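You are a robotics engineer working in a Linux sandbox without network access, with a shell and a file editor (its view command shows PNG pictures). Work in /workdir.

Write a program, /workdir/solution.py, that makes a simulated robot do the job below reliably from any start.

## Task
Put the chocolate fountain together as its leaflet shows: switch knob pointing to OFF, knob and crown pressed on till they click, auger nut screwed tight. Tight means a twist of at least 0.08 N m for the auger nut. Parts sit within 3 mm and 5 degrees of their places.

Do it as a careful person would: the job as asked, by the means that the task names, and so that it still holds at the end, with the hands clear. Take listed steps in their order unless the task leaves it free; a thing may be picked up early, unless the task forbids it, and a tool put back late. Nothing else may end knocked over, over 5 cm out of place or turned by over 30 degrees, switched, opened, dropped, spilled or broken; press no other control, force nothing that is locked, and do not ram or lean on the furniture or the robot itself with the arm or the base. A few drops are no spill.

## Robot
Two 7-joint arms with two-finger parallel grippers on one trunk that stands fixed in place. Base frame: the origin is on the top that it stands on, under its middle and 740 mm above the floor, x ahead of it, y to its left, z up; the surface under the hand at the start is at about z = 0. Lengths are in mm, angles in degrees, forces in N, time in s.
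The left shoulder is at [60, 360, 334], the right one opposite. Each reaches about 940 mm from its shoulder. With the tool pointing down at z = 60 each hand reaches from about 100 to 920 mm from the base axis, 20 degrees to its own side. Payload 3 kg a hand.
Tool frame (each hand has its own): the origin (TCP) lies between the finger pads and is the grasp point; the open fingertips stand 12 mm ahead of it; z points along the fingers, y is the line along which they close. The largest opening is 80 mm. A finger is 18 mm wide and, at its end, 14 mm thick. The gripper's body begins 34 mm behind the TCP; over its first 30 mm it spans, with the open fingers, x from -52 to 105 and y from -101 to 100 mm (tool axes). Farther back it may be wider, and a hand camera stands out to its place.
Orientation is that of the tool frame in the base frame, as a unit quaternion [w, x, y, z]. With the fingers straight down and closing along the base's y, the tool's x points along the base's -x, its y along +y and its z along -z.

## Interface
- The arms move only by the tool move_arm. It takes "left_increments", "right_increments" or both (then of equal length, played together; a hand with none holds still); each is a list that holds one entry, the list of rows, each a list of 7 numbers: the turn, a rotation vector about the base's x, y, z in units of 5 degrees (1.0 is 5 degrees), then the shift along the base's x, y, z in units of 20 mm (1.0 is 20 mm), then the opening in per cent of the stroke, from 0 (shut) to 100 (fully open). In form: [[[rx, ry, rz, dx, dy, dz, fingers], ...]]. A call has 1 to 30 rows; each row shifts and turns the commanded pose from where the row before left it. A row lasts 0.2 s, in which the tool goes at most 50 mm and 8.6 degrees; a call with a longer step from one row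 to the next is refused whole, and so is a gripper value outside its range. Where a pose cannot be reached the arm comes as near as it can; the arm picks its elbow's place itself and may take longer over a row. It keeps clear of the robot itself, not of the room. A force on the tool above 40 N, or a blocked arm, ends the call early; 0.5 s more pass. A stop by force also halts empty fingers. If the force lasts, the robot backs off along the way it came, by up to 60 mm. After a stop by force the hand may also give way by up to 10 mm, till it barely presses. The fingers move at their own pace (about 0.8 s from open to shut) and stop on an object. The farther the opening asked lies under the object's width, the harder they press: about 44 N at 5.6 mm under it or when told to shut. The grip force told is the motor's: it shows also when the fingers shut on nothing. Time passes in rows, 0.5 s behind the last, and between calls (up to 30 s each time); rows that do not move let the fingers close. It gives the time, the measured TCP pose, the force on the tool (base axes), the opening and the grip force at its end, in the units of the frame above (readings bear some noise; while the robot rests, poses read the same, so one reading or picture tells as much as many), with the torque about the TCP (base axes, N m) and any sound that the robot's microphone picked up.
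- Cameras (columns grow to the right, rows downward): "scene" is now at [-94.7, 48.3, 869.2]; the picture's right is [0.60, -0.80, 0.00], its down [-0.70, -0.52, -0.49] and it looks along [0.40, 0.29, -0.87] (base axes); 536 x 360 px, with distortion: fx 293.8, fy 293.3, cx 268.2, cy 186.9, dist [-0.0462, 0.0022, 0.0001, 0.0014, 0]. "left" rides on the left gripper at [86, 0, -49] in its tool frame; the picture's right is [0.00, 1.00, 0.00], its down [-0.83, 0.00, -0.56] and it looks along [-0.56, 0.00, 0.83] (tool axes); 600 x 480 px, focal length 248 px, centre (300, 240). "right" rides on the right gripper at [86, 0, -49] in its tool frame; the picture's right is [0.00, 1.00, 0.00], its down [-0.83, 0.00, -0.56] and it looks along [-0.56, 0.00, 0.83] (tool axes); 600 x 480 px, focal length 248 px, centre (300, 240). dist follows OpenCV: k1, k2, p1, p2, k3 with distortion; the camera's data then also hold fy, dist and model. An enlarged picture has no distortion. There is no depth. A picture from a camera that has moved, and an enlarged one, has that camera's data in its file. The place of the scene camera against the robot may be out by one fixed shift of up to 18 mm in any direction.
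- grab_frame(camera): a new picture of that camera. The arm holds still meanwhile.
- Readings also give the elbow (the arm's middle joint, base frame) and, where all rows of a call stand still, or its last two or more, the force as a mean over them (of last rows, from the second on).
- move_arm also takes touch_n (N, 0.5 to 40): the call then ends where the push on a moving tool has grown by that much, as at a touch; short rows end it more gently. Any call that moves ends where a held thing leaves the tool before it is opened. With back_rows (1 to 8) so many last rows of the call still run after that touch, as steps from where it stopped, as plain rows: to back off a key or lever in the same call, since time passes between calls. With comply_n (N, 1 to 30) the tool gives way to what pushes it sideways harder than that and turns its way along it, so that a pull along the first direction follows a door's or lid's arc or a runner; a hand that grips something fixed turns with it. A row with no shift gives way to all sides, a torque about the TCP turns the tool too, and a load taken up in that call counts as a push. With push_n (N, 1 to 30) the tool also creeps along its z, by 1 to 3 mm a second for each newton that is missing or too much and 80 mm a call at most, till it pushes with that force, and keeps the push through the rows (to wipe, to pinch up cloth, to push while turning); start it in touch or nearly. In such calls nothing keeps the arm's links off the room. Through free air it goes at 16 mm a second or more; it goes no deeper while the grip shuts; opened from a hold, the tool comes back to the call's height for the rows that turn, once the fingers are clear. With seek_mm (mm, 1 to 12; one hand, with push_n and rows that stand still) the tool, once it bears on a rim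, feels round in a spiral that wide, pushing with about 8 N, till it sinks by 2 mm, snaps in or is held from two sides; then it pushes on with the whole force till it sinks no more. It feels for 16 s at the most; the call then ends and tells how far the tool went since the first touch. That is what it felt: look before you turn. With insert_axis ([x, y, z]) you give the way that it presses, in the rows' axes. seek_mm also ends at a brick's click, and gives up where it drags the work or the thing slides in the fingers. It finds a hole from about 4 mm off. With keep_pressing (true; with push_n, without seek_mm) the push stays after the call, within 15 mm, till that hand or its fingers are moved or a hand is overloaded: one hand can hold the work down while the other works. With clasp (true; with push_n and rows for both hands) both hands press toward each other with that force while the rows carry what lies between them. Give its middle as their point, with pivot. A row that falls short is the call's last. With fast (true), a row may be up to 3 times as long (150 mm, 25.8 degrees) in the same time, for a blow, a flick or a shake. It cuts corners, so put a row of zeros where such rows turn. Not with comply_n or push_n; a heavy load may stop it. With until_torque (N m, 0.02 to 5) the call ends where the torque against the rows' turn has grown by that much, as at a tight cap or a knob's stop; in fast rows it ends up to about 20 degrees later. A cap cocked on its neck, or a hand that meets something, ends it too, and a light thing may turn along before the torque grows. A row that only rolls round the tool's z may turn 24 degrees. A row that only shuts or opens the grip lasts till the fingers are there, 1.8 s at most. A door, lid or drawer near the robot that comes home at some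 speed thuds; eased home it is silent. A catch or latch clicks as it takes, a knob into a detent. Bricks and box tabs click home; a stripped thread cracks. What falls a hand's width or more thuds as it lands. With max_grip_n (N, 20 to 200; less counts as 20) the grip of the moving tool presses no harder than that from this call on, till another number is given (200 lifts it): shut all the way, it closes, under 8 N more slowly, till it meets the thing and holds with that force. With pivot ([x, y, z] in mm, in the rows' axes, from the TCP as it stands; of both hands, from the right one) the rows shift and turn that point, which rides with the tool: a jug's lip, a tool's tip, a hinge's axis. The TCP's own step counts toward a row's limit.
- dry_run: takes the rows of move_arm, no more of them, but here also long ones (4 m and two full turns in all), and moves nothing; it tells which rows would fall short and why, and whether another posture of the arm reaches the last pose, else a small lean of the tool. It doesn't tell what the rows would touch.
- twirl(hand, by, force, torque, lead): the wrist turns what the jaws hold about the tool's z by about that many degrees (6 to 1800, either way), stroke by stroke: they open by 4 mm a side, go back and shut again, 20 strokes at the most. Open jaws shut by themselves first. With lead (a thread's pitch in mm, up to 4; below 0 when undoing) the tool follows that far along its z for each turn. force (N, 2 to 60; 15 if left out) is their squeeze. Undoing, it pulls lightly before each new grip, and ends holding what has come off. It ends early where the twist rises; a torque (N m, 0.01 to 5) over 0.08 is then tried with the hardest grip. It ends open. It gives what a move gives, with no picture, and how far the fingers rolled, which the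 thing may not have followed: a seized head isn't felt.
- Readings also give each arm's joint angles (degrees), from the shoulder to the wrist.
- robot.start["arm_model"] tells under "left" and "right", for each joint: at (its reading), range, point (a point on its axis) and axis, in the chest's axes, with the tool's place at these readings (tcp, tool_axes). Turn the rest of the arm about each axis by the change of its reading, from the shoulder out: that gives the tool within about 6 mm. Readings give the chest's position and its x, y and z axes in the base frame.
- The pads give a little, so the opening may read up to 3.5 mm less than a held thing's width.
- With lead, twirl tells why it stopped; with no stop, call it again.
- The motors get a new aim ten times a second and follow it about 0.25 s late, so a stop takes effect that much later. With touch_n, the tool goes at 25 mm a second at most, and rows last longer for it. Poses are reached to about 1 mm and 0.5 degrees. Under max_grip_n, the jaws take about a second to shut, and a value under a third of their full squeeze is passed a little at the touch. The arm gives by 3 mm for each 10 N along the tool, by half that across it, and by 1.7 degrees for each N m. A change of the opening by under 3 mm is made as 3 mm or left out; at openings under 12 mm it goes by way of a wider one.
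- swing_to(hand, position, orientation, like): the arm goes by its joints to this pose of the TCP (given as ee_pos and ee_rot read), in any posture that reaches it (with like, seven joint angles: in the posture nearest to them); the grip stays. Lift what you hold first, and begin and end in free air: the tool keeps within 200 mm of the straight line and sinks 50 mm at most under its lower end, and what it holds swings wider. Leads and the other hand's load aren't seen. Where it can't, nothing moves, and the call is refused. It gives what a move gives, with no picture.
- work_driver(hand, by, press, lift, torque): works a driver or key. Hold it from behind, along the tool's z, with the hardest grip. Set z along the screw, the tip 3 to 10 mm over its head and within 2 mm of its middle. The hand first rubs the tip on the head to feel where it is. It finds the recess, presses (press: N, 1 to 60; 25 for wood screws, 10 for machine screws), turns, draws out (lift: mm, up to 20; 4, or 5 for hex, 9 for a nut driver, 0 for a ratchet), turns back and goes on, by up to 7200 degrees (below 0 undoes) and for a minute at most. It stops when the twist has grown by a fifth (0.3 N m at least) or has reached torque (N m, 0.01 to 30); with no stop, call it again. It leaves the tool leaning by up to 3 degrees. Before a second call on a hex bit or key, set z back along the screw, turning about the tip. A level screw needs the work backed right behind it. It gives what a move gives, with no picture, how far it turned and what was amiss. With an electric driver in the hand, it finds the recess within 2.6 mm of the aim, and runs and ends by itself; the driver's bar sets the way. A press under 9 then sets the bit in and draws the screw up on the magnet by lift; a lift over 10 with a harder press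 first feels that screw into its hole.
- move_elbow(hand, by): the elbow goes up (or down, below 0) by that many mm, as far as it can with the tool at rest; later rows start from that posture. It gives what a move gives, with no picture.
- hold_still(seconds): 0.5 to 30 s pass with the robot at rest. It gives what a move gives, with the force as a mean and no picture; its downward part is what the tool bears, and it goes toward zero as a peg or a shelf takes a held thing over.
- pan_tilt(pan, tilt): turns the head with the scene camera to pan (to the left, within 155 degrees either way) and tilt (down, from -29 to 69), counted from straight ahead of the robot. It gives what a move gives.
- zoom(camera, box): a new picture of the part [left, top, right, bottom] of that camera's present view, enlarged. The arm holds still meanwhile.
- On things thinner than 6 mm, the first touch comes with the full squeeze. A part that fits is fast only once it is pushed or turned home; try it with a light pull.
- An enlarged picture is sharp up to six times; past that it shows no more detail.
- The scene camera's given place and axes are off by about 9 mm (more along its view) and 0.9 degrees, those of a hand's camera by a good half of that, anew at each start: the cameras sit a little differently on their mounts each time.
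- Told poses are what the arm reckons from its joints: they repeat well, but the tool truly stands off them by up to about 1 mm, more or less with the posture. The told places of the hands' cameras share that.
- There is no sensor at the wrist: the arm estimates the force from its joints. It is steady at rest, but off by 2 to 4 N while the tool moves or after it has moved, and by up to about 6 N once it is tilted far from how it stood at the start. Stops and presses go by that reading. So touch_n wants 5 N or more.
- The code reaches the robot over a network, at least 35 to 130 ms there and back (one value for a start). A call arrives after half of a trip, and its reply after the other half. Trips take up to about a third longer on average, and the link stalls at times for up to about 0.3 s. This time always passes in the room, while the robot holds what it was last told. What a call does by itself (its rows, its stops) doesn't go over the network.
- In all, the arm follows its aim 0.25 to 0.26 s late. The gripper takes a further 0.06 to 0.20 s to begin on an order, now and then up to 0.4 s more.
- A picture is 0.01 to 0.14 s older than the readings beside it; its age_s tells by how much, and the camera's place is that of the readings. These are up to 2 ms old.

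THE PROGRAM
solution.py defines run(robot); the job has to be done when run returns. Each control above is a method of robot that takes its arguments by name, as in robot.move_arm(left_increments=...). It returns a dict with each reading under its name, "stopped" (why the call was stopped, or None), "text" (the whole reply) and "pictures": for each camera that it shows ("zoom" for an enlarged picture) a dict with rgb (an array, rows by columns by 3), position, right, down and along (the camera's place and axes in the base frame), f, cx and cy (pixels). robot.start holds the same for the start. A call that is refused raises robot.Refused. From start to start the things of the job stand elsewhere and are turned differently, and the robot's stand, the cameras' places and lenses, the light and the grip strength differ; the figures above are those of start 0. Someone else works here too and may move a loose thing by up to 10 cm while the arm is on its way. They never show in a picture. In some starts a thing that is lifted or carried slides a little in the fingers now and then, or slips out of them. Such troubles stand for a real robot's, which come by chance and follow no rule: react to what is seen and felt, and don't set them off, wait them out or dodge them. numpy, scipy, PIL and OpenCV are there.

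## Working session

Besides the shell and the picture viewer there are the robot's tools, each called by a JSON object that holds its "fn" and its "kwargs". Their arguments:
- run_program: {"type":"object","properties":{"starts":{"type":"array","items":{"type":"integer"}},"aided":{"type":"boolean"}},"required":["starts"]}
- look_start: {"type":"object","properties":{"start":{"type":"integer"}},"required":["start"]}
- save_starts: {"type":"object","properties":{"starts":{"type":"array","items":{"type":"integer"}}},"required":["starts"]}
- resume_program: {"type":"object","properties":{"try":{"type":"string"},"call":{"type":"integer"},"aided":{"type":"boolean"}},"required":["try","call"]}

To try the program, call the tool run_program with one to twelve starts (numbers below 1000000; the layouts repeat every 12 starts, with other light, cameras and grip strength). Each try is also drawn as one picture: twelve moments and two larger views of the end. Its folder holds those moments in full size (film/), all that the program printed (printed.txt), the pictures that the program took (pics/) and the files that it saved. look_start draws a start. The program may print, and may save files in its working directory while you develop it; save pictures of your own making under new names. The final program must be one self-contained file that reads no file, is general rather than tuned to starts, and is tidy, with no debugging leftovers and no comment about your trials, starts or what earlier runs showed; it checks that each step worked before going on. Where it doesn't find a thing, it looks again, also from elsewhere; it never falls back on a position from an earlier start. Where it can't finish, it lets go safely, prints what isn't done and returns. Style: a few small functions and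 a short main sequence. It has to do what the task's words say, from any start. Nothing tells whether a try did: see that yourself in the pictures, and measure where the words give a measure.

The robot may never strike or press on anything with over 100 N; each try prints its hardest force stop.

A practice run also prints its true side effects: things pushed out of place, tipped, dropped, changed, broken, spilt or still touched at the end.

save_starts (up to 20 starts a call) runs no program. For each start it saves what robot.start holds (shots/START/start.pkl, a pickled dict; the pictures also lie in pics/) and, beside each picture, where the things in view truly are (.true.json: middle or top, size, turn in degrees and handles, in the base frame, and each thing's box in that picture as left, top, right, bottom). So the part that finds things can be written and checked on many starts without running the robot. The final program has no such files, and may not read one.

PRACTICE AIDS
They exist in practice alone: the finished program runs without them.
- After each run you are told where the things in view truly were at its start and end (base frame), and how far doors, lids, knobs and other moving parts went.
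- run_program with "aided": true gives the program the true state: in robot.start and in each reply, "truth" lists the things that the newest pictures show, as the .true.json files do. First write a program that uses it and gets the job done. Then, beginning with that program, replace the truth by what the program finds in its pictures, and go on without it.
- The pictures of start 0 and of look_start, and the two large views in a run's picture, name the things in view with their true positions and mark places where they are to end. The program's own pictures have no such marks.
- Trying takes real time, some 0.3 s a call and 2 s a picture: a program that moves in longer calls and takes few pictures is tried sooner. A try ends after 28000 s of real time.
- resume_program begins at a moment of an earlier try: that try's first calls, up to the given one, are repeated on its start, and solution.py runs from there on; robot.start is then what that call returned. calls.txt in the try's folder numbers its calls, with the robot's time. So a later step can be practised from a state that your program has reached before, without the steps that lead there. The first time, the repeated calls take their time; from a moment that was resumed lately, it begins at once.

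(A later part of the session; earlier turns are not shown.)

```bash
cd /workdir; cat dev/t31.py; echo ------; cat dev/mock.py; echo ------; cat dev/x10.py; echo -----; cat dev/x7.py; echo -----; cat dev/dbg.py; echo ----; cat dev/build.sh; cat dev/t20.py
```

```text
# planner-only recovery scenarios: python3 t31.py SEED0 N [part-substring] [class]
from mock import *
from prog import *
import prog, os
LOG = []
prog.examine = lambda *a, **k: None
prog.check_hold = lambda *a: None
def fingers(s, o, **k):
    s.gap = s.opening - 13 if o == 0 else o; s.opening = o
Arm.fingers = fingers
_reach, _route = prog.reach, prog.route
def route(cell, arm, goal):
    way = _route(cell, arm, goal)
    if way is None: LOG.append('noroute')
    elif not arm.can_move(*arm.links(way)[0]): LOG.append('short')
    return way
def reach(cell, arm, options, *a, **k):
    i = _reach(cell, arm, options, *a, **k); LOG.append(f'{arm.side[0] * (arm.side == "right")}{180 - tilt_of(arm.pose):.0f}'); return i
prog.reach, prog.route = reach, route
LYING = {TOWER: 98, AUGER: 90, NUT: 70, KNOB: 90, CROWN: 90}
def settle(part, pose):
    t = tilt_of(pose)
    if t < 80 and t <= part.steady + 1: return upright(pose, 0)
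    return pose
def find(cell, arm, part):
    LOG.append(f'[down t{tilt_of(cell.where[part]):.0f}]'); cell.where[part] = settle(part, cell.where[part]); arm.opening = 80; _reach(cell, arm, [[LOOKOUTS[2]]])
prog.find = find
_grasp = prog.grasp
def grasp(cell, arm, part, grips):
    _grasp(cell, arm, part, grips); LOG.append(f'(w{grips.width:.0f} rel{tilt_of(turn(x=180) @ arm.held):.0f})')
prog.grasp = grasp
def cloud(part, pose):
    return apply(pose, np.array([(x + dx, y + dy, z) for x, y, low, high, *radii in part.solids for z, radius in zip((low, high), radii) for dx, dy in zip(*polar(radius, np.arange(0, 360, 20)))]))
def scenario(seed, only='', cls=None):
    rng = np.random.default_rng(seed)
    parts = [p for p in STEPS if only in p.name]; part = parts[rng.integers(len(parts))]
    k = [48, 49, 50, 51, 53, 54, 55, 56, 57, 58, 59][rng.integers(11)]
    r, c = restore(f'/workdir/runs/040_start{k}/ck_{part.name.replace(" ", "_")}_held.pkl', k % 12); r.verbose = False; r.state['stopped'] = None; arm = c.left
    a, b = arm.pose[:2, 3].copy(), c.where[BASE][:2, 3]; arm.part = None; arm.opening = 80
    kinds = ['up'] + ['lying'] * 2 * (part in (TOWER, AUGER, NUT)) + ['over'] * (part not in (TOWER, AUGER, BASIN))
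    kind = cls or kinds[rng.integers(len(kinds))]
    while True:
        xy = a + min(1, rng.uniform(0, 1.5)) * (b - a) + rng.normal(0, 75, 2)
        pose = resting(part, shift(*xy) @ turn(z=rng.uniform(0, 360)) @ turn(y={'up': 0, 'lying': LYING.get(part), 'over': 180}[kind]) @ turn(z=rng.uniform(0, 360)) @ shift(z=-part.height / 2))
        pts = cloud(part, pose)
        if (pts[:, 0] - pts[:, 2] * 0.73 < 492).all() and norm(pts[:, :2] - [60, 360], axis=1).min() > 100 and pts[:, 1].min() > 110 and min(o.distances(p, pts).min() for o, p in c.where.items()) > 1 \
           and all(norm(xy - p[:2, 3]) > o.radius for o, p in c.where.items()): break
    _reach(c, arm, [[LOOKOUTS[2]]]); c.where[part] = pose; LOG.clear()
    return c, arm, part, f'{seed} s{k} {part.name} {kind} {xy.round()} ax{np.degrees(np.arctan2(pose[1, 2], pose[0, 2])) * (kind == "lying"):.0f}'
if __name__ == '__main__':
  for seed in range(int(sys.argv[1]), int(sys.argv[1]) + int(sys.argv[2])):
    c, arm, part, tag = scenario(seed, *sys.argv[3:]); t0 = time.time()
    try: fetch(c, arm, part); feed(c, arm); res = 'OK'
    except Stuck as e: res = 'FAIL ' + str(e)
    print(res, tag, ' '.join(LOG), f'{time.time() - t0:.0f}s', flush=True)
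------
import pickle, json, glob, sys, time, numpy as np
sys.path.insert(0, '/workdir/dev')
import prog as P
from scipy.spatial.transform import Rotation
np.set_printoptions(precision=1, suppress=True, linewidth=170)
class Mock:
    class Refused(Exception): pass
    def __init__(s, k):
        s.start = pickle.load(open(f'/workdir/shots/{k}/start.pkl', 'rb'))
        s.state = dict(s.start); s.kin = {side: P.Arm(s, side) for side in ('left', 'right')}; s.calls = 0; s.verbose = True
    def put(s, side, pose, q):
        x, y, z, w = Rotation.from_matrix(pose[:3, :3]).as_quat()
        s.state.update({side + '_ee_pos': pose[:3, 3].tolist(), side + '_ee_rot': [w, x, y, z], side + '_joint angles': list(q)})
        s.kin[side].read(s.state); s.calls += 1
        return dict(s.state)
    def swing_to(s, hand, position, orientation, like):
        pose = P.shift(*position); w, x, y, z = orientation; pose[:3, :3] = Rotation.from_quat([x, y, z, w]).as_matrix()
        if s.verbose: print('  swing', hand, np.array(position), np.array(like))
        return s.put(hand, pose, like)
    def play(s, kw):
        side = 'left' if 'left_increments' in kw else 'right'; a = s.kin[side]; pose, q, ok = a.pose.copy(), a.joints[None], True
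        for r in kw[side + '_increments'][0]:
            pose[:3, :3] = P.turn(*np.array(r[:3]) * 5)[:3, :3] @ pose[:3, :3]; pose[:3, 3] += np.array(r[3:6]) * 20
            q = q.copy(); q[0, 2] *= 0.97
            q, arr = a.solve(pose[None], q, 10); ok &= bool(arr[0])
        return side, pose, q[0], ok
    def dry_run(s, **kw): return {'text': 'in reach' if s.play(kw)[3] else 'short'}
    def move_arm(s, **kw): return s.put(*s.play(kw)[:3])
def truth(k):
    T = {}
    for f in glob.glob(f'/workdir/shots/{k}/pics/*.true.json'):
        for t in json.load(open(f))['things']: T[t['name']] = t
    return T
BY = {p.name: p for p in vars(P).values() if isinstance(p, P.Part)}
def restore(path, k=0):
    st = pickle.load(open(path, 'rb')); r = Mock(k); r.start = st['start']; r.state = dict(r.start)
    r.kin = {side: P.Arm(r, side) for side in ('left', 'right')}
    c = P.Cell(r)
    for a in (c.left, c.right):
        vars(a).update(st['arms'][a.side]); a.part = BY.get(a.part); r.put(a.side, a.pose, a.joints)
    c.where = {BY[k]: v for k, v in st['where'].items()}; c.mounted = [BY[k] for k in st['mounted']]
    for v in st['views']:
        view = P.View.__new__(P.View); vars(view).update({k: (x.astype(np.float32) if getattr(x, 'ndim', 0) == 3 else x) for k, x in v.items()}); c.views.append(view)
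    return r, c
def why(cell, arm, q, ignore=()):
    upper, lower = arm.balls(q[None]); x, y, z, radius = np.moveaxis(lower[0], 1, 0); out = {}
    foot, slope = P.LEAFLETS[0], np.radians(P.LEAFLETS[1])
    G = {'leaf': np.maximum((foot - x) * np.sin(slope) + z * np.cos(slope), z - 280), 'neigh': np.maximum(y - P.NEIGHBOUR[0], z - P.NEIGHBOUR[1]),
         'table': np.where(np.arange(len(z)) < len(P.HAND) + 6, z - 4, np.inf)}
    posts = [('trunk', 0, 0, 900, 60)] + [(f'ped{i}', *arm.points[0, :2], *step) for i, step in enumerate(P.PEDESTAL)]
    posts += [(f'{part.name}{i}', *P.apply(pose, np.array([[at_x, at_y, top]]))[0], max(radii[:2]))
              for part, pose in cell.where.items() if part not in ignore for i, (at_x, at_y, _, top, *radii) in enumerate(part.solids)]
    for n, px, py, top, size in posts: G[n] = np.hypot(np.maximum(np.hypot(x - px, y - py) - size, 0), np.maximum(z - top, 0))
    res = [(round(float((g - radius).min()), 1), n, int((g - radius).argmin()) - 6) for n, g in G.items()]
    other = cell.left if arm is cell.right else cell.right
    res += [(round(float(P.ball_gaps(lower[:, 4:], upper[:, :4])[0]), 1), 'own', 0),
            (round(float(P.ball_gaps(np.concatenate([upper, lower], 1), np.concatenate(other.balls(other.joints[None]), 1))[0]), 1), 'other', 0)]
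    return sorted(res)[:3]
------


# practice only: lets go of the load at a random point of a carry, to exercise the recovery
_move, DROPPED = Arm.move, set()


def move(self, *path, speed=120., **options):
    if not hasattr(self, 'dice'):
        self.dice = np.random.default_rng(int(REC.start['pictures']['left']['rgb'].sum()))
        self.first = FIRST[self.dice.integers(len(FIRST))]
    part = self.part
    if part in STEPS[self.first:] and part.name in WHICH and speed == 240 and part not in DROPPED:
        relay = abs(180 - tilt_of(self.pose)) > part.lean + 3
        if not relay or self.dice.uniform() < 0.5:
            DROPPED.add(part)
            rows = self.rows(path, speed)
            k = int(self.dice.integers(1, min(27, len(rows) - 1)))
            rows = rows[:k] + [r[:6] + [(part.width + 10) / 0.8] for r in rows[k:k + 3]]
            reply = self.read(self.robot.move_arm(left_increments=[rows]))
            print(f'INJECTED drop of {part.name} at row {k}: part near {(self.pose @ self.held)[:3, 3].round()} heard {reply.get("heard")}')
            self.aim, self.part, self.opening = self.pose, None, part.width + 10
            raise Stuck(f'the {part.name} slipped out of the fingers')
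    return _move(self, *path, speed=speed, **options)


Arm.move = move
FIRST = [0, 0, 2, 3, 4, 7]
WHICH = [p.name for p in STEPS]
-----


_run, _Cell = run, Cell


def run(robot):
    global Cell
    cell = begin(robot)
    Cell = lambda robot: cell
    try:
        _run(robot)
    except Exception:
        traceback.print_exc()
    finish(cell)
    open('log.txt', 'w').write(''.join(LOG))
    sys.stdout.write(''.join(l for l in LOG if l.startswith(('Trouble', 'Not done', 't ')))[-600:])


import sys
LOG = []


def print(*a):
    LOG.append(' '.join(map(str, a)) + '\n')
-----


# ================================================================ development hooks
import pickle, time, traceback, os
np.set_printoptions(precision=2, suppress=True, linewidth=190)


class Rec:
    """Counts calls, remembers truth and picture metadata."""

    quiet = False

    def __init__(s, robot, n=0):
        s.real, s.n, s.start, s.Refused, s.T, s.meta, s.last, s.t = robot, n, robot.start, robot.Refused, {}, [], robot.start, 0
        s.note(robot.start)

    def note(s, rep):
        t = rep.get('truth') or []
        for thing in (t['things'] if isinstance(t, dict) else t):
            s.T[thing['name']] = thing
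        s.t = rep.get('t', s.t)

    def __getattr__(s, name):
        def call(**kw):
            try:
                rep = getattr(s.real, name)(**kw)
            except s.Refused as e:
                if not s.quiet: print(f'[{s.n}] {name} REFUSED {e}', np.round(kw.get('position', [])), np.round(kw.get('like', [])))
                raise
            s.n += 1
            s.note(rep)
            if name == 'dry_run' and 'short' in rep['text']:
                print(rep['text'][:400])
            if 'left_ee_pos' in rep:
                s.last = rep
            if rep.get('pictures'):
                s.meta.append(dict(n=s.n, side=kw.get('camera'), key=list(rep['pictures'])[0], truth=rep.get('truth'),
                                   gap={k: s.last[k + '_finger_gap'] for k in ('left', 'right')}))
            extra = {k: v for k, v in rep.items() if k not in s.start and k not in ('truth', 'pictures', 'taken')
                     and not any(w in k for w in ('mean force', 'joints allow', 'of its own', 'times', 'stops so far'))}
            if name != 'dry_run' and (rep.get('stopped') or extra or name == 'twirl'):
                extra = {k: v for k, v in extra.items() if not k.startswith('stopped')}
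                print(f'[{s.n}] t={s.t} {name} stopped={str(rep.get("stopped")).replace("the force on the tool changed by as much as was asked", "TOUCH").split("; the commanded")[0]} z={rep.get("left_ee_pos")} F={rep.get("left_wrist_force")} gap={rep.get("left_finger_gap")} {extra}')
            return rep
        return call


def true_pose(rec, part):
    t = rec.T[{'base': 'fountain base', 'basin': 'steel basin'}.get(part.name, part.name)]
    x, y, z = t['centre']
    if part is BASE:
        return shift(x, y) @ turn(z=t['yaw'] - 90) @ shift(-27.5)
    return shift(x, y, t['foot_top_z'][0]) @ turn(z=t['yaw'] - 90) @ shift(9. * (part is TOWER))


REC = None
_fit = fit
FITS = []


def fit(view, part, pose, ranges, leeway, scene, pivot=np.eye(4)):
    t0 = time.time()
    out, share = _fit(view, part, pose, ranges, leeway, scene, pivot)
    if QUIET: return out, share
    d, r = difference(pose, out)
    FITS.append(dict(k=len(REC.meta) - 1, part=part.name, pose=pose, out=out, ranges=ranges, leeway=leeway, pivot=pivot,
                     scene={p.name: v for p, v in scene.items()}, camera=view.camera, tool=view.tool, share=share))
    if view.focal > 249 or pivot[2, 2] < 0:
        inhand = pivot[2, 2] < 0
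        h = inv(view.tool) @ out
        print(f'[{REC.n}] t={REC.t} fit#{len(FITS) - 1} {part.name}{" HELD" if inhand else ""} at {out[:3, 3]} yaw {yaw_of(out):.1f} tilt {tilt_of(out):.1f} '
              f'moved {d} {r} share {share:.2f} ({time.time() - t0:.1f}s)')
    return out, share


_reach = reach


_route = route
GOAL = [None]
ALL_REACH = False


def route(cell, arm, goal):
    GOAL[0] = goal
    way = _route(cell, arm, goal)
    if way is None:
        print('   no route to', goal.round())
    return way


def reach(cell, arm, options, ignore=(), bias=0.):
    t0 = time.time()
    i = _reach(cell, arm, options, ignore, bias)
    d, r = difference(arm.aim, arm.pose)
    if len(options[0]) > 1 or ALL_REACH:
        print(f'[{REC.n}] t={REC.t} reach {arm.pose[:3, 3].round()} lean {180 - tilt_of(arm.pose):.0f} q {arm.joints.round()} plan-q {(GOAL[0] - arm.joints).round()} err {norm(d):.1f}/{norm(r):.1f} ({time.time() - t0:.1f}s)')
    return i


BY_NAME = {p.name: p for p in list(globals().values()) if isinstance(p, Part)}


def checkpoint(cell, tag):
    arms = {a.side: {k: (v.name if isinstance(v, Part) else v) for k, v in vars(a).items() if k != 'robot'} for a in (cell.left, cell.right)}
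    start = {k: v for k, v in REC.start.items() if k != 'truth'}
    state = dict(arms=arms, where={p.name: v for p, v in cell.where.items()}, mounted=[p.name for p in cell.mounted],
                 views=[{k: (x.astype(np.float16) if getattr(x, 'ndim', 0) == 3 else x) for k, x in vars(v).items() if k not in ('distances', 'image')} | dict(image=np.zeros((480, 600), bool)) for v in cell.views], start=start, T=REC.T, n=REC.n)
    pickle.dump(state, open(f'ck_{tag}.pkl', 'wb'))
    print(f'=== checkpoint {tag} after call {REC.n} t={REC.t}')


def begin(robot, path=None):
    global REC
    REC = Rec(robot)
    if path is None:
        return Cell(REC)
    state = pickle.load(open(path, 'rb'))
    REC.start, REC.T, REC.n = state['start'], state['T'], state['n']
    cell = Cell(REC)
    for a in (cell.left, cell.right):
        vars(a).update(state['arms'][a.side])
        a.part = BY_NAME.get(a.part)
    cell.where = {BY_NAME[k]: v for k, v in state['where'].items()}
    cell.mounted = [BY_NAME[k] for k in state['mounted']]
    for v in state['views']:
        view = View.__new__(View)
        vars(view).update({k: (x.astype(np.float32) if getattr(x, 'ndim', 0) == 3 else x) for k, x in v.items()})
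        cell.views.append(view)
    return cell


def finish(cell):
    print('t', REC.t, 'calls', REC.n)
    pickle.dump(dict(meta=REC.meta, fits=FITS, searches=SEARCHES, mount={a.side: a.mount for a in (cell.left, cell.right)},
                     cal={a.side: a.correction for a in (cell.left, cell.right)}), open('meta.pkl', 'wb'))


def tell(part):
    t = REC.T.get({'base': 'fountain base', 'basin': 'steel basin'}.get(part.name, part.name))
    if t: print('TRUE', part.name, t['centre'], t['foot_top_z'], 'yaw', t['yaw'], 'tilt', t['tilt'])


_feed = feed
CKS = True


def feed(cell, arm):
    if CKS: checkpoint(cell, arm.part.name.replace(' ', '_') + '_held')
    _feed(cell, arm)
    print('   fed', arm.part.name, (arm.pose @ arm.held - cell.seat(arm.part))[:3, 3], arm.force)
    if CKS and arm.part in (CROWN, NUT): checkpoint(cell, arm.part.name.replace(' ', '_') + '_fed')


_verify = verify


def verify(cell, arm, part):
    try:
        _verify(cell, arm, part)
    finally:
        tell(part)
    checkpoint(cell, part.name.replace(' ', '_') + '_done')


_find = find


def find(cell, arm, wanted):
    try:
        _find(cell, arm, wanted)
    finally:
        tell(wanted)
        print('   survey:', {p.name: cell.where[p][:2, 3].round().astype(int).tolist() for p in (BASE, wanted) if p in cell.where}, 'missing', [p.name for p in STEPS if p not in cell.where])


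QUIET = False
_any, _new = any_way_up, newcomers
SEARCHES = []


def any_way_up(views, part, point, scene):
    global QUIET
    t0, QUIET = time.time(), True
    pose, share = _any(views, part, point, scene)
    QUIET = False
    SEARCHES.append(dict(kind='close', k=len(REC.meta) - len(views), n=len(views), part=part.name, point=point, scene={p.name: v for p, v in scene.items()}, out=pose, share=share))
    print(f'[{REC.n}] t={REC.t} any_way_up {part.name} from {point} middle {(pose @ shift(z=part.height / 2))[:3, 3]} axis {pose[:3, 2]} tilt {tilt_of(pose):.0f} share {share:.2f} ({time.time() - t0:.0f}s)')
    tell(part)
    return pose, share


def newcomers(cell, part):
    SEARCHES.append(dict(kind='wide', k=len(REC.meta) - 3, before=[v.k for v in cell.before], now=[v.k for v in cell.views], part=part.name, scene={p.name: v for p, v in cell.where.items()}))
    tell(part)
    return _new(cell, part)


_look = look


def look(*a):
    view = _look(*a)
    view.k = len(REC.meta) - 1
    return view
----
#!/bin/bash
# dev/build.sh [extra dev files...] : concatenates the sources (and dev files) into solution.py
cd /workdir
cat src/[0-9]*.py "$@" > solution.py
cat src/[0-9]*.py > dev/prog.py
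python3 -m pyflakes solution.py 2>/dev/null; python3 -c "import ast;ast.parse(open('solution.py').read())"; wc -l solution.py
# planner-only walk through the job on the true layouts
from mock import *
from prog import *
import prog
names = {'base': 'fountain base', 'basin': 'steel basin'}
def tp(T, part):
    t = T[names.get(part.name, part.name)]; x, y, z = t['centre']
    if part is BASE: return shift(x, y) @ turn(z=t['yaw'] - 90) @ shift(-27.5)
    return shift(x, y, t['foot_top_z'][0]) @ turn(z=t['yaw'] - 90)
import glob, pickle
def full_truth(k):
    T = truth(k)
    run = {0: '009_start0'}.get(k, f'010_start{k + 12}')
    m = pickle.load(open(f'/workdir/runs/{run}/meta.pkl', 'rb'))
    m = m['meta'] if isinstance(m, dict) else m
    for e in m[:3]:
        t = e.get('truth') or []
        for thing in (t['things'] if isinstance(t, dict) else t): T.setdefault(thing['name'], thing)
    return T
prog.examine = lambda *a, **k: None
prog.check_hold = lambda *a: None
prog.free_spots = lambda cell, part: [s for s in (np.array(v, float) for v in ([80, 780, 0], [20, 760, 0], [130, 750, 0], [60, 850, 0], [140, 850, 0]))
        if cell.room()[norm(SPOTS - s, axis=1).argmin()] > part.radius + 30]
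def fingers(s, o, **k):
    s.opening = o; s.gap = s.next_gap
Arm.fingers = fingers
_reach = prog.reach
LOG = []
def reach(cell, arm, options, *a, **k):
    i = _reach(cell, arm, options, *a, **k); LOG.append(f'{180 - tilt_of(arm.pose):.0f}/{arm.joints[3]:.0f}'); return i
prog.reach = reach
if __name__ == '__main__':
  for k in map(int, sys.argv[1:]):
    r = Mock(k); r.verbose = False; r.state['stopped'] = None; c = Cell(r); T = full_truth(k); arm = c.left
    for part in (BASE, *STEPS):
        c.where[part] = tp(T, part)
    c.where[SHAFT] = c.where[BASE] @ shift(*SHAFT.seat); c.where[STAND] = c.where[AUGER] @ shift(z=-12)
    park(c, c.right); reach(c, arm, [[LOOKOUTS[0]]])
    print(k, 'base r', norm(c.where[BASE][:2, 3] - [60, 360]).round())
    prog.calibrate = lambda *a: None; arm.next_gap = 31; make_room(c, arm); c.where[SHAFT] = c.where[BASE] @ shift(*SHAFT.seat); print('   base', c.where[BASE][:3, 3], LOG)
    for part in STEPS:
        t0 = time.time(); LOG.clear(); arm.next_gap = part.width - 1
        try:
            fetch(c, arm, part); feed(c, arm); release(c, arm)
        except Stuck as e:
            LOG.append('FAIL ' + str(e)); arm.part = None
        c.where[part] = c.seat(part); c.mounted.append(part)
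        print('  ', part.name, LOG, f'{time.time() - t0:.0f}s', flush=True)
        reach(c, arm, [[LOOKOUTS[1]]])
```

```bash
cd /workdir; export OMP_NUM_THREADS=1 OPENBLAS_NUM_THREADS=1; dev/build.sh dev/dbg.py dev/x7.py; cd dev; sed -i 's/prog.free_spots = lambda cell, part:/prog.free_spots = lambda cell, arm, part:/; s/    s.opening = o; s.gap = s.next_gap/    s.gap = s.opening - 13 if o == 0 else o; s.opening = o/' t20.py; (timeout 550 python3 t20.py 0 1 2 3 4 5 > /tmp/a.txt 2>&1 &); timeout 550 python3 t20.py 6 7 8 9 10 11 > /tmp/b.txt 2>&1; sleep 5; cat /tmp/a.txt /tmp/b.txt | tr -d "'" | awk '/base r/{printf "\n%s", $0; next} {printf " |%s", $0}'
```

```text
1520 solution.py

0 base r 320.0 |   base [361.5 466.    0. ] [0/143, 20/149] |   switch knob [55/165, 55/165, 55/120, 31/146, 31/146, 31/164] 5s |   basin [8/139, 8/139, 8/166] 1s |   auger [8/164, 8/164, 8/157] 2s |   tower [8/135, 8/135, 8/141] 2s |   large tier [19/153, 19/139] 1s |   medium tier [48/165, 48/114, 8/146, 8/149] 6s |   small tier [19/161, 19/143] 1s |   crown [8/152, 8/154] 1s |   auger nut [31/166, 31/129, 0/151, 0/160] 3s
1 base r 334.0 |   base [372.4 478.1   0. ] [31/166, 31/129, 0/151, 0/160, 20/150, 0/143, 20/149] |   switch knob [48/164, 48/164, 48/125, 31/144, 31/144, 31/161] 6s |   basin [8/139, 8/139, 8/163] 1s |   auger [8/156, 8/156, 8/154] 2s |   tower [19/160, 19/160, 19/131] 2s |   large tier [8/160, 8/144] 1s |   medium tier [41/164, 41/121, 8/146, 8/146] 5s |   small tier [19/161, 19/140] 1s |   crown [8/152, 8/152] 1s |   auger nut [55/164, 55/108, 0/151, 0/158] 4s
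2 base r 342.0 |   base [384.5 466.5   0. ] [55/164, 55/108, 0/151, 0/158, 20/150, 0/143, 20/151] |   switch knob [31/168, 31/168, 31/128, 31/143, 31/143, 31/160] 5s |   basin [8/140, 8/140, 8/163] 1s |   auger [8/164, 8/164, 8/154] 2s |   tower [0/124, 0/124, 0/143] 2s |   large tier [0/165, 0/151] 1s |   medium tier [48/166, 48/114, 8/146, 8/145] 4s |   small tier [19/161, 19/139] 1s |   crown [0/148, 0/156] 1s |   auger nut [41/167, 41/120, 0/150, 0/157] 2s
3 base r 344.0 |   base [384.3 474.1   0. ] [41/167, 41/120, 0/150, 0/157, 20/150, 0/143, 20/149] |   switch knob [48/168, 48/168, 48/121, 19/139, 19/139, 19/167] 5s |   basin [8/139, 8/139, 8/161] 1s |   auger [19/159, 19/159, 19/145] 1s |   tower [0/158, 0/158, 0/143] 1s |   large tier [0/164, 0/154] 1s |   medium tier [48/164, 48/114, 0/151, 0/150] 3s |   small tier [19/161, 19/139] 1s |   crown [0/151, 0/156] 1s |   auger nut [41/166, 41/120, 0/151, 0/156] 2s
4 base r 339.0 |   base [378.3 476.1   0. ] [41/166, 41/120, 0/151, 0/156, 20/150, 0/143, 20/149] |   switch knob [48/168, 48/168, 48/114, 31/144, 31/144, 31/160] 3s |   basin [8/139, 8/139, 8/162] 1s |   auger [8/162, 8/162, 8/153] 1s |   tower [8/163, 8/163, 8/138] 1s |   large tier [0/164, 0/155] 1s |   medium tier [41/163, 41/124, 8/146, 8/145] 3s |   small tier [19/161, 19/139] 1s |   crown [0/148, 0/157] 1s |   auger nut [31/164, 31/129, 0/151, 0/157] 2s
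5 base r 341.0 |   base [382.5 471.4   0. ] [31/164, 31/129, 0/151, 0/157, 20/150, 0/143, 20/149] |   switch knob [48/168, 48/169, 48/136, 19/148, 19/148, 19/167] 5s |   basin [8/139, 8/139, 8/162] 1s |   auger [19/162, 19/162, 19/145] 2s |   tower [0/129, 0/129, 0/143] 2s |   large tier [0/165, 0/152] 1s |   medium tier [41/162, 41/121, 8/146, 8/145] 5s |   small tier [19/161, 19/139] 1s |   crown [0/161, 0/158] 1s |   auger nut [41/167, 41/121, 0/151, 0/157] 3s
6 base r 343.0 |   base [381.4 479.1   0. ] [0/143, 20/151] |   switch knob [48/169, 48/169, 48/118, 19/149, 19/149, 19/169] 4s |   basin [8/139, 8/139, 8/162] 1s |   auger [8/163, 8/163, 8/153] 2s |   tower [0/156, 0/157, 0/143] 1s |   large tier [0/164, 0/150] 1s |   medium tier [41/161, 41/120, 0/151, 0/150] 5s |   small tier [19/161, 19/139] 1s |   crown [0/158, 0/156] 1s |   auger nut [48/171, 48/114, 0/151, 0/157] 2s
7 base r 332.0 |   base [365.5 490.    0. ] [48/171, 48/114, 0/151, 0/157, 20/150, 0/143, 20/149] |   switch knob [41/167, 41/168, 41/121, 31/144, 31/144, 31/161] 5s |   basin [8/139, 8/139, 8/164] 1s |   auger [8/161, 8/161, 8/155] 2s |   tower [19/164, 19/164, 19/131] 2s |   large tier [19/157, 19/137] 1s |   medium tier [55/164, 55/108, 8/146, 8/146] 5s |   small tier [19/164, 19/141] 1s |   crown [8/153, 8/152] 1s |   auger nut [41/166, 41/120, 0/150, 0/159] 3s
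8 base r 304.0 |   base [372. 482.   0.] [41/166, 41/120, 0/150, 0/159, 20/150, 0/143, 20/149, 19/161] |   switch knob [48/167, 48/167, 48/114, 31/156, 31/155, 31/158] 8s |   basin [8/138, 8/138, 8/163] 1s |   auger [8/164, 8/164, 8/155] 1s |   tower [8/148, 0/153, 0/144] 1s |   large tier [0/164, 0/154] 1s |   medium tier [41/166, 41/121, 8/146, 8/146] 5s |   small tier [19/161, 19/140] 1s |   crown [8/151, 8/152] 1s |   auger nut [19/167, 19/138, 0/151, 0/158] 3s
9 base r 340.0 |   base [378.5 479.5   0. ] [19/167, 19/138, 0/151, 0/158, 20/150, 0/143, 20/149] |   switch knob [31/166, 31/167, 31/133, 31/145, 31/145, 31/160] 5s |   basin [8/139, 8/139, 8/162] 1s |   auger [8/163, 8/163, 8/153] 1s |   tower [0/146, 0/146, 0/143] 1s |   large tier [0/164, 0/153] 1s |   medium tier [41/167, 41/121, 8/146, 8/145] 4s |   small tier [19/161, 19/139] 1s |   crown [0/152, 0/156] 1s |   auger nut [48/165, 48/114, 0/151, 0/157] 3s
10 base r 343.0 |   base [382.4 478.4   0. ] [48/165, 48/114, 0/151, 0/157, 20/150, 0/143, 20/151] |   switch knob [31/170, 31/170, 31/128, 31/156, 31/156, 31/158] 7s |   basin [8/138, 8/138, 8/161] 1s |   auger [19/168, 19/168, 19/145] 2s |   tower [0/140, 0/140, 0/143] 2s |   large tier [0/164, 0/151] 2s |   medium tier [41/166, 41/121, 0/151, 0/150] 3s |   small tier [19/161, 19/139] 1s |   crown [0/152, 0/156] 1s |   auger nut [0/170, 0/159] 1s
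11 base r 345.0 |   base [382.5 481.5   0. ] [0/170, 0/159, 20/150, 0/143, 20/149] |   switch knob [31/162, 31/163, 31/139, 31/145, 31/145, 31/159] 5s |   basin [8/139, 8/139, 8/161] 1s |   auger [19/164, 19/164, 19/145] 2s |   tower [0/149, 0/149, 0/143] 2s |   large tier [0/166, 0/151] 2s |   medium tier [48/165, 48/114, 0/150, 0/150] 4s |   small tier [19/161, 19/139] 1s |   crown [0/153, 0/156] 1s |   auger nut [41/163, 41/120, 0/151, 0/157] 3s
```

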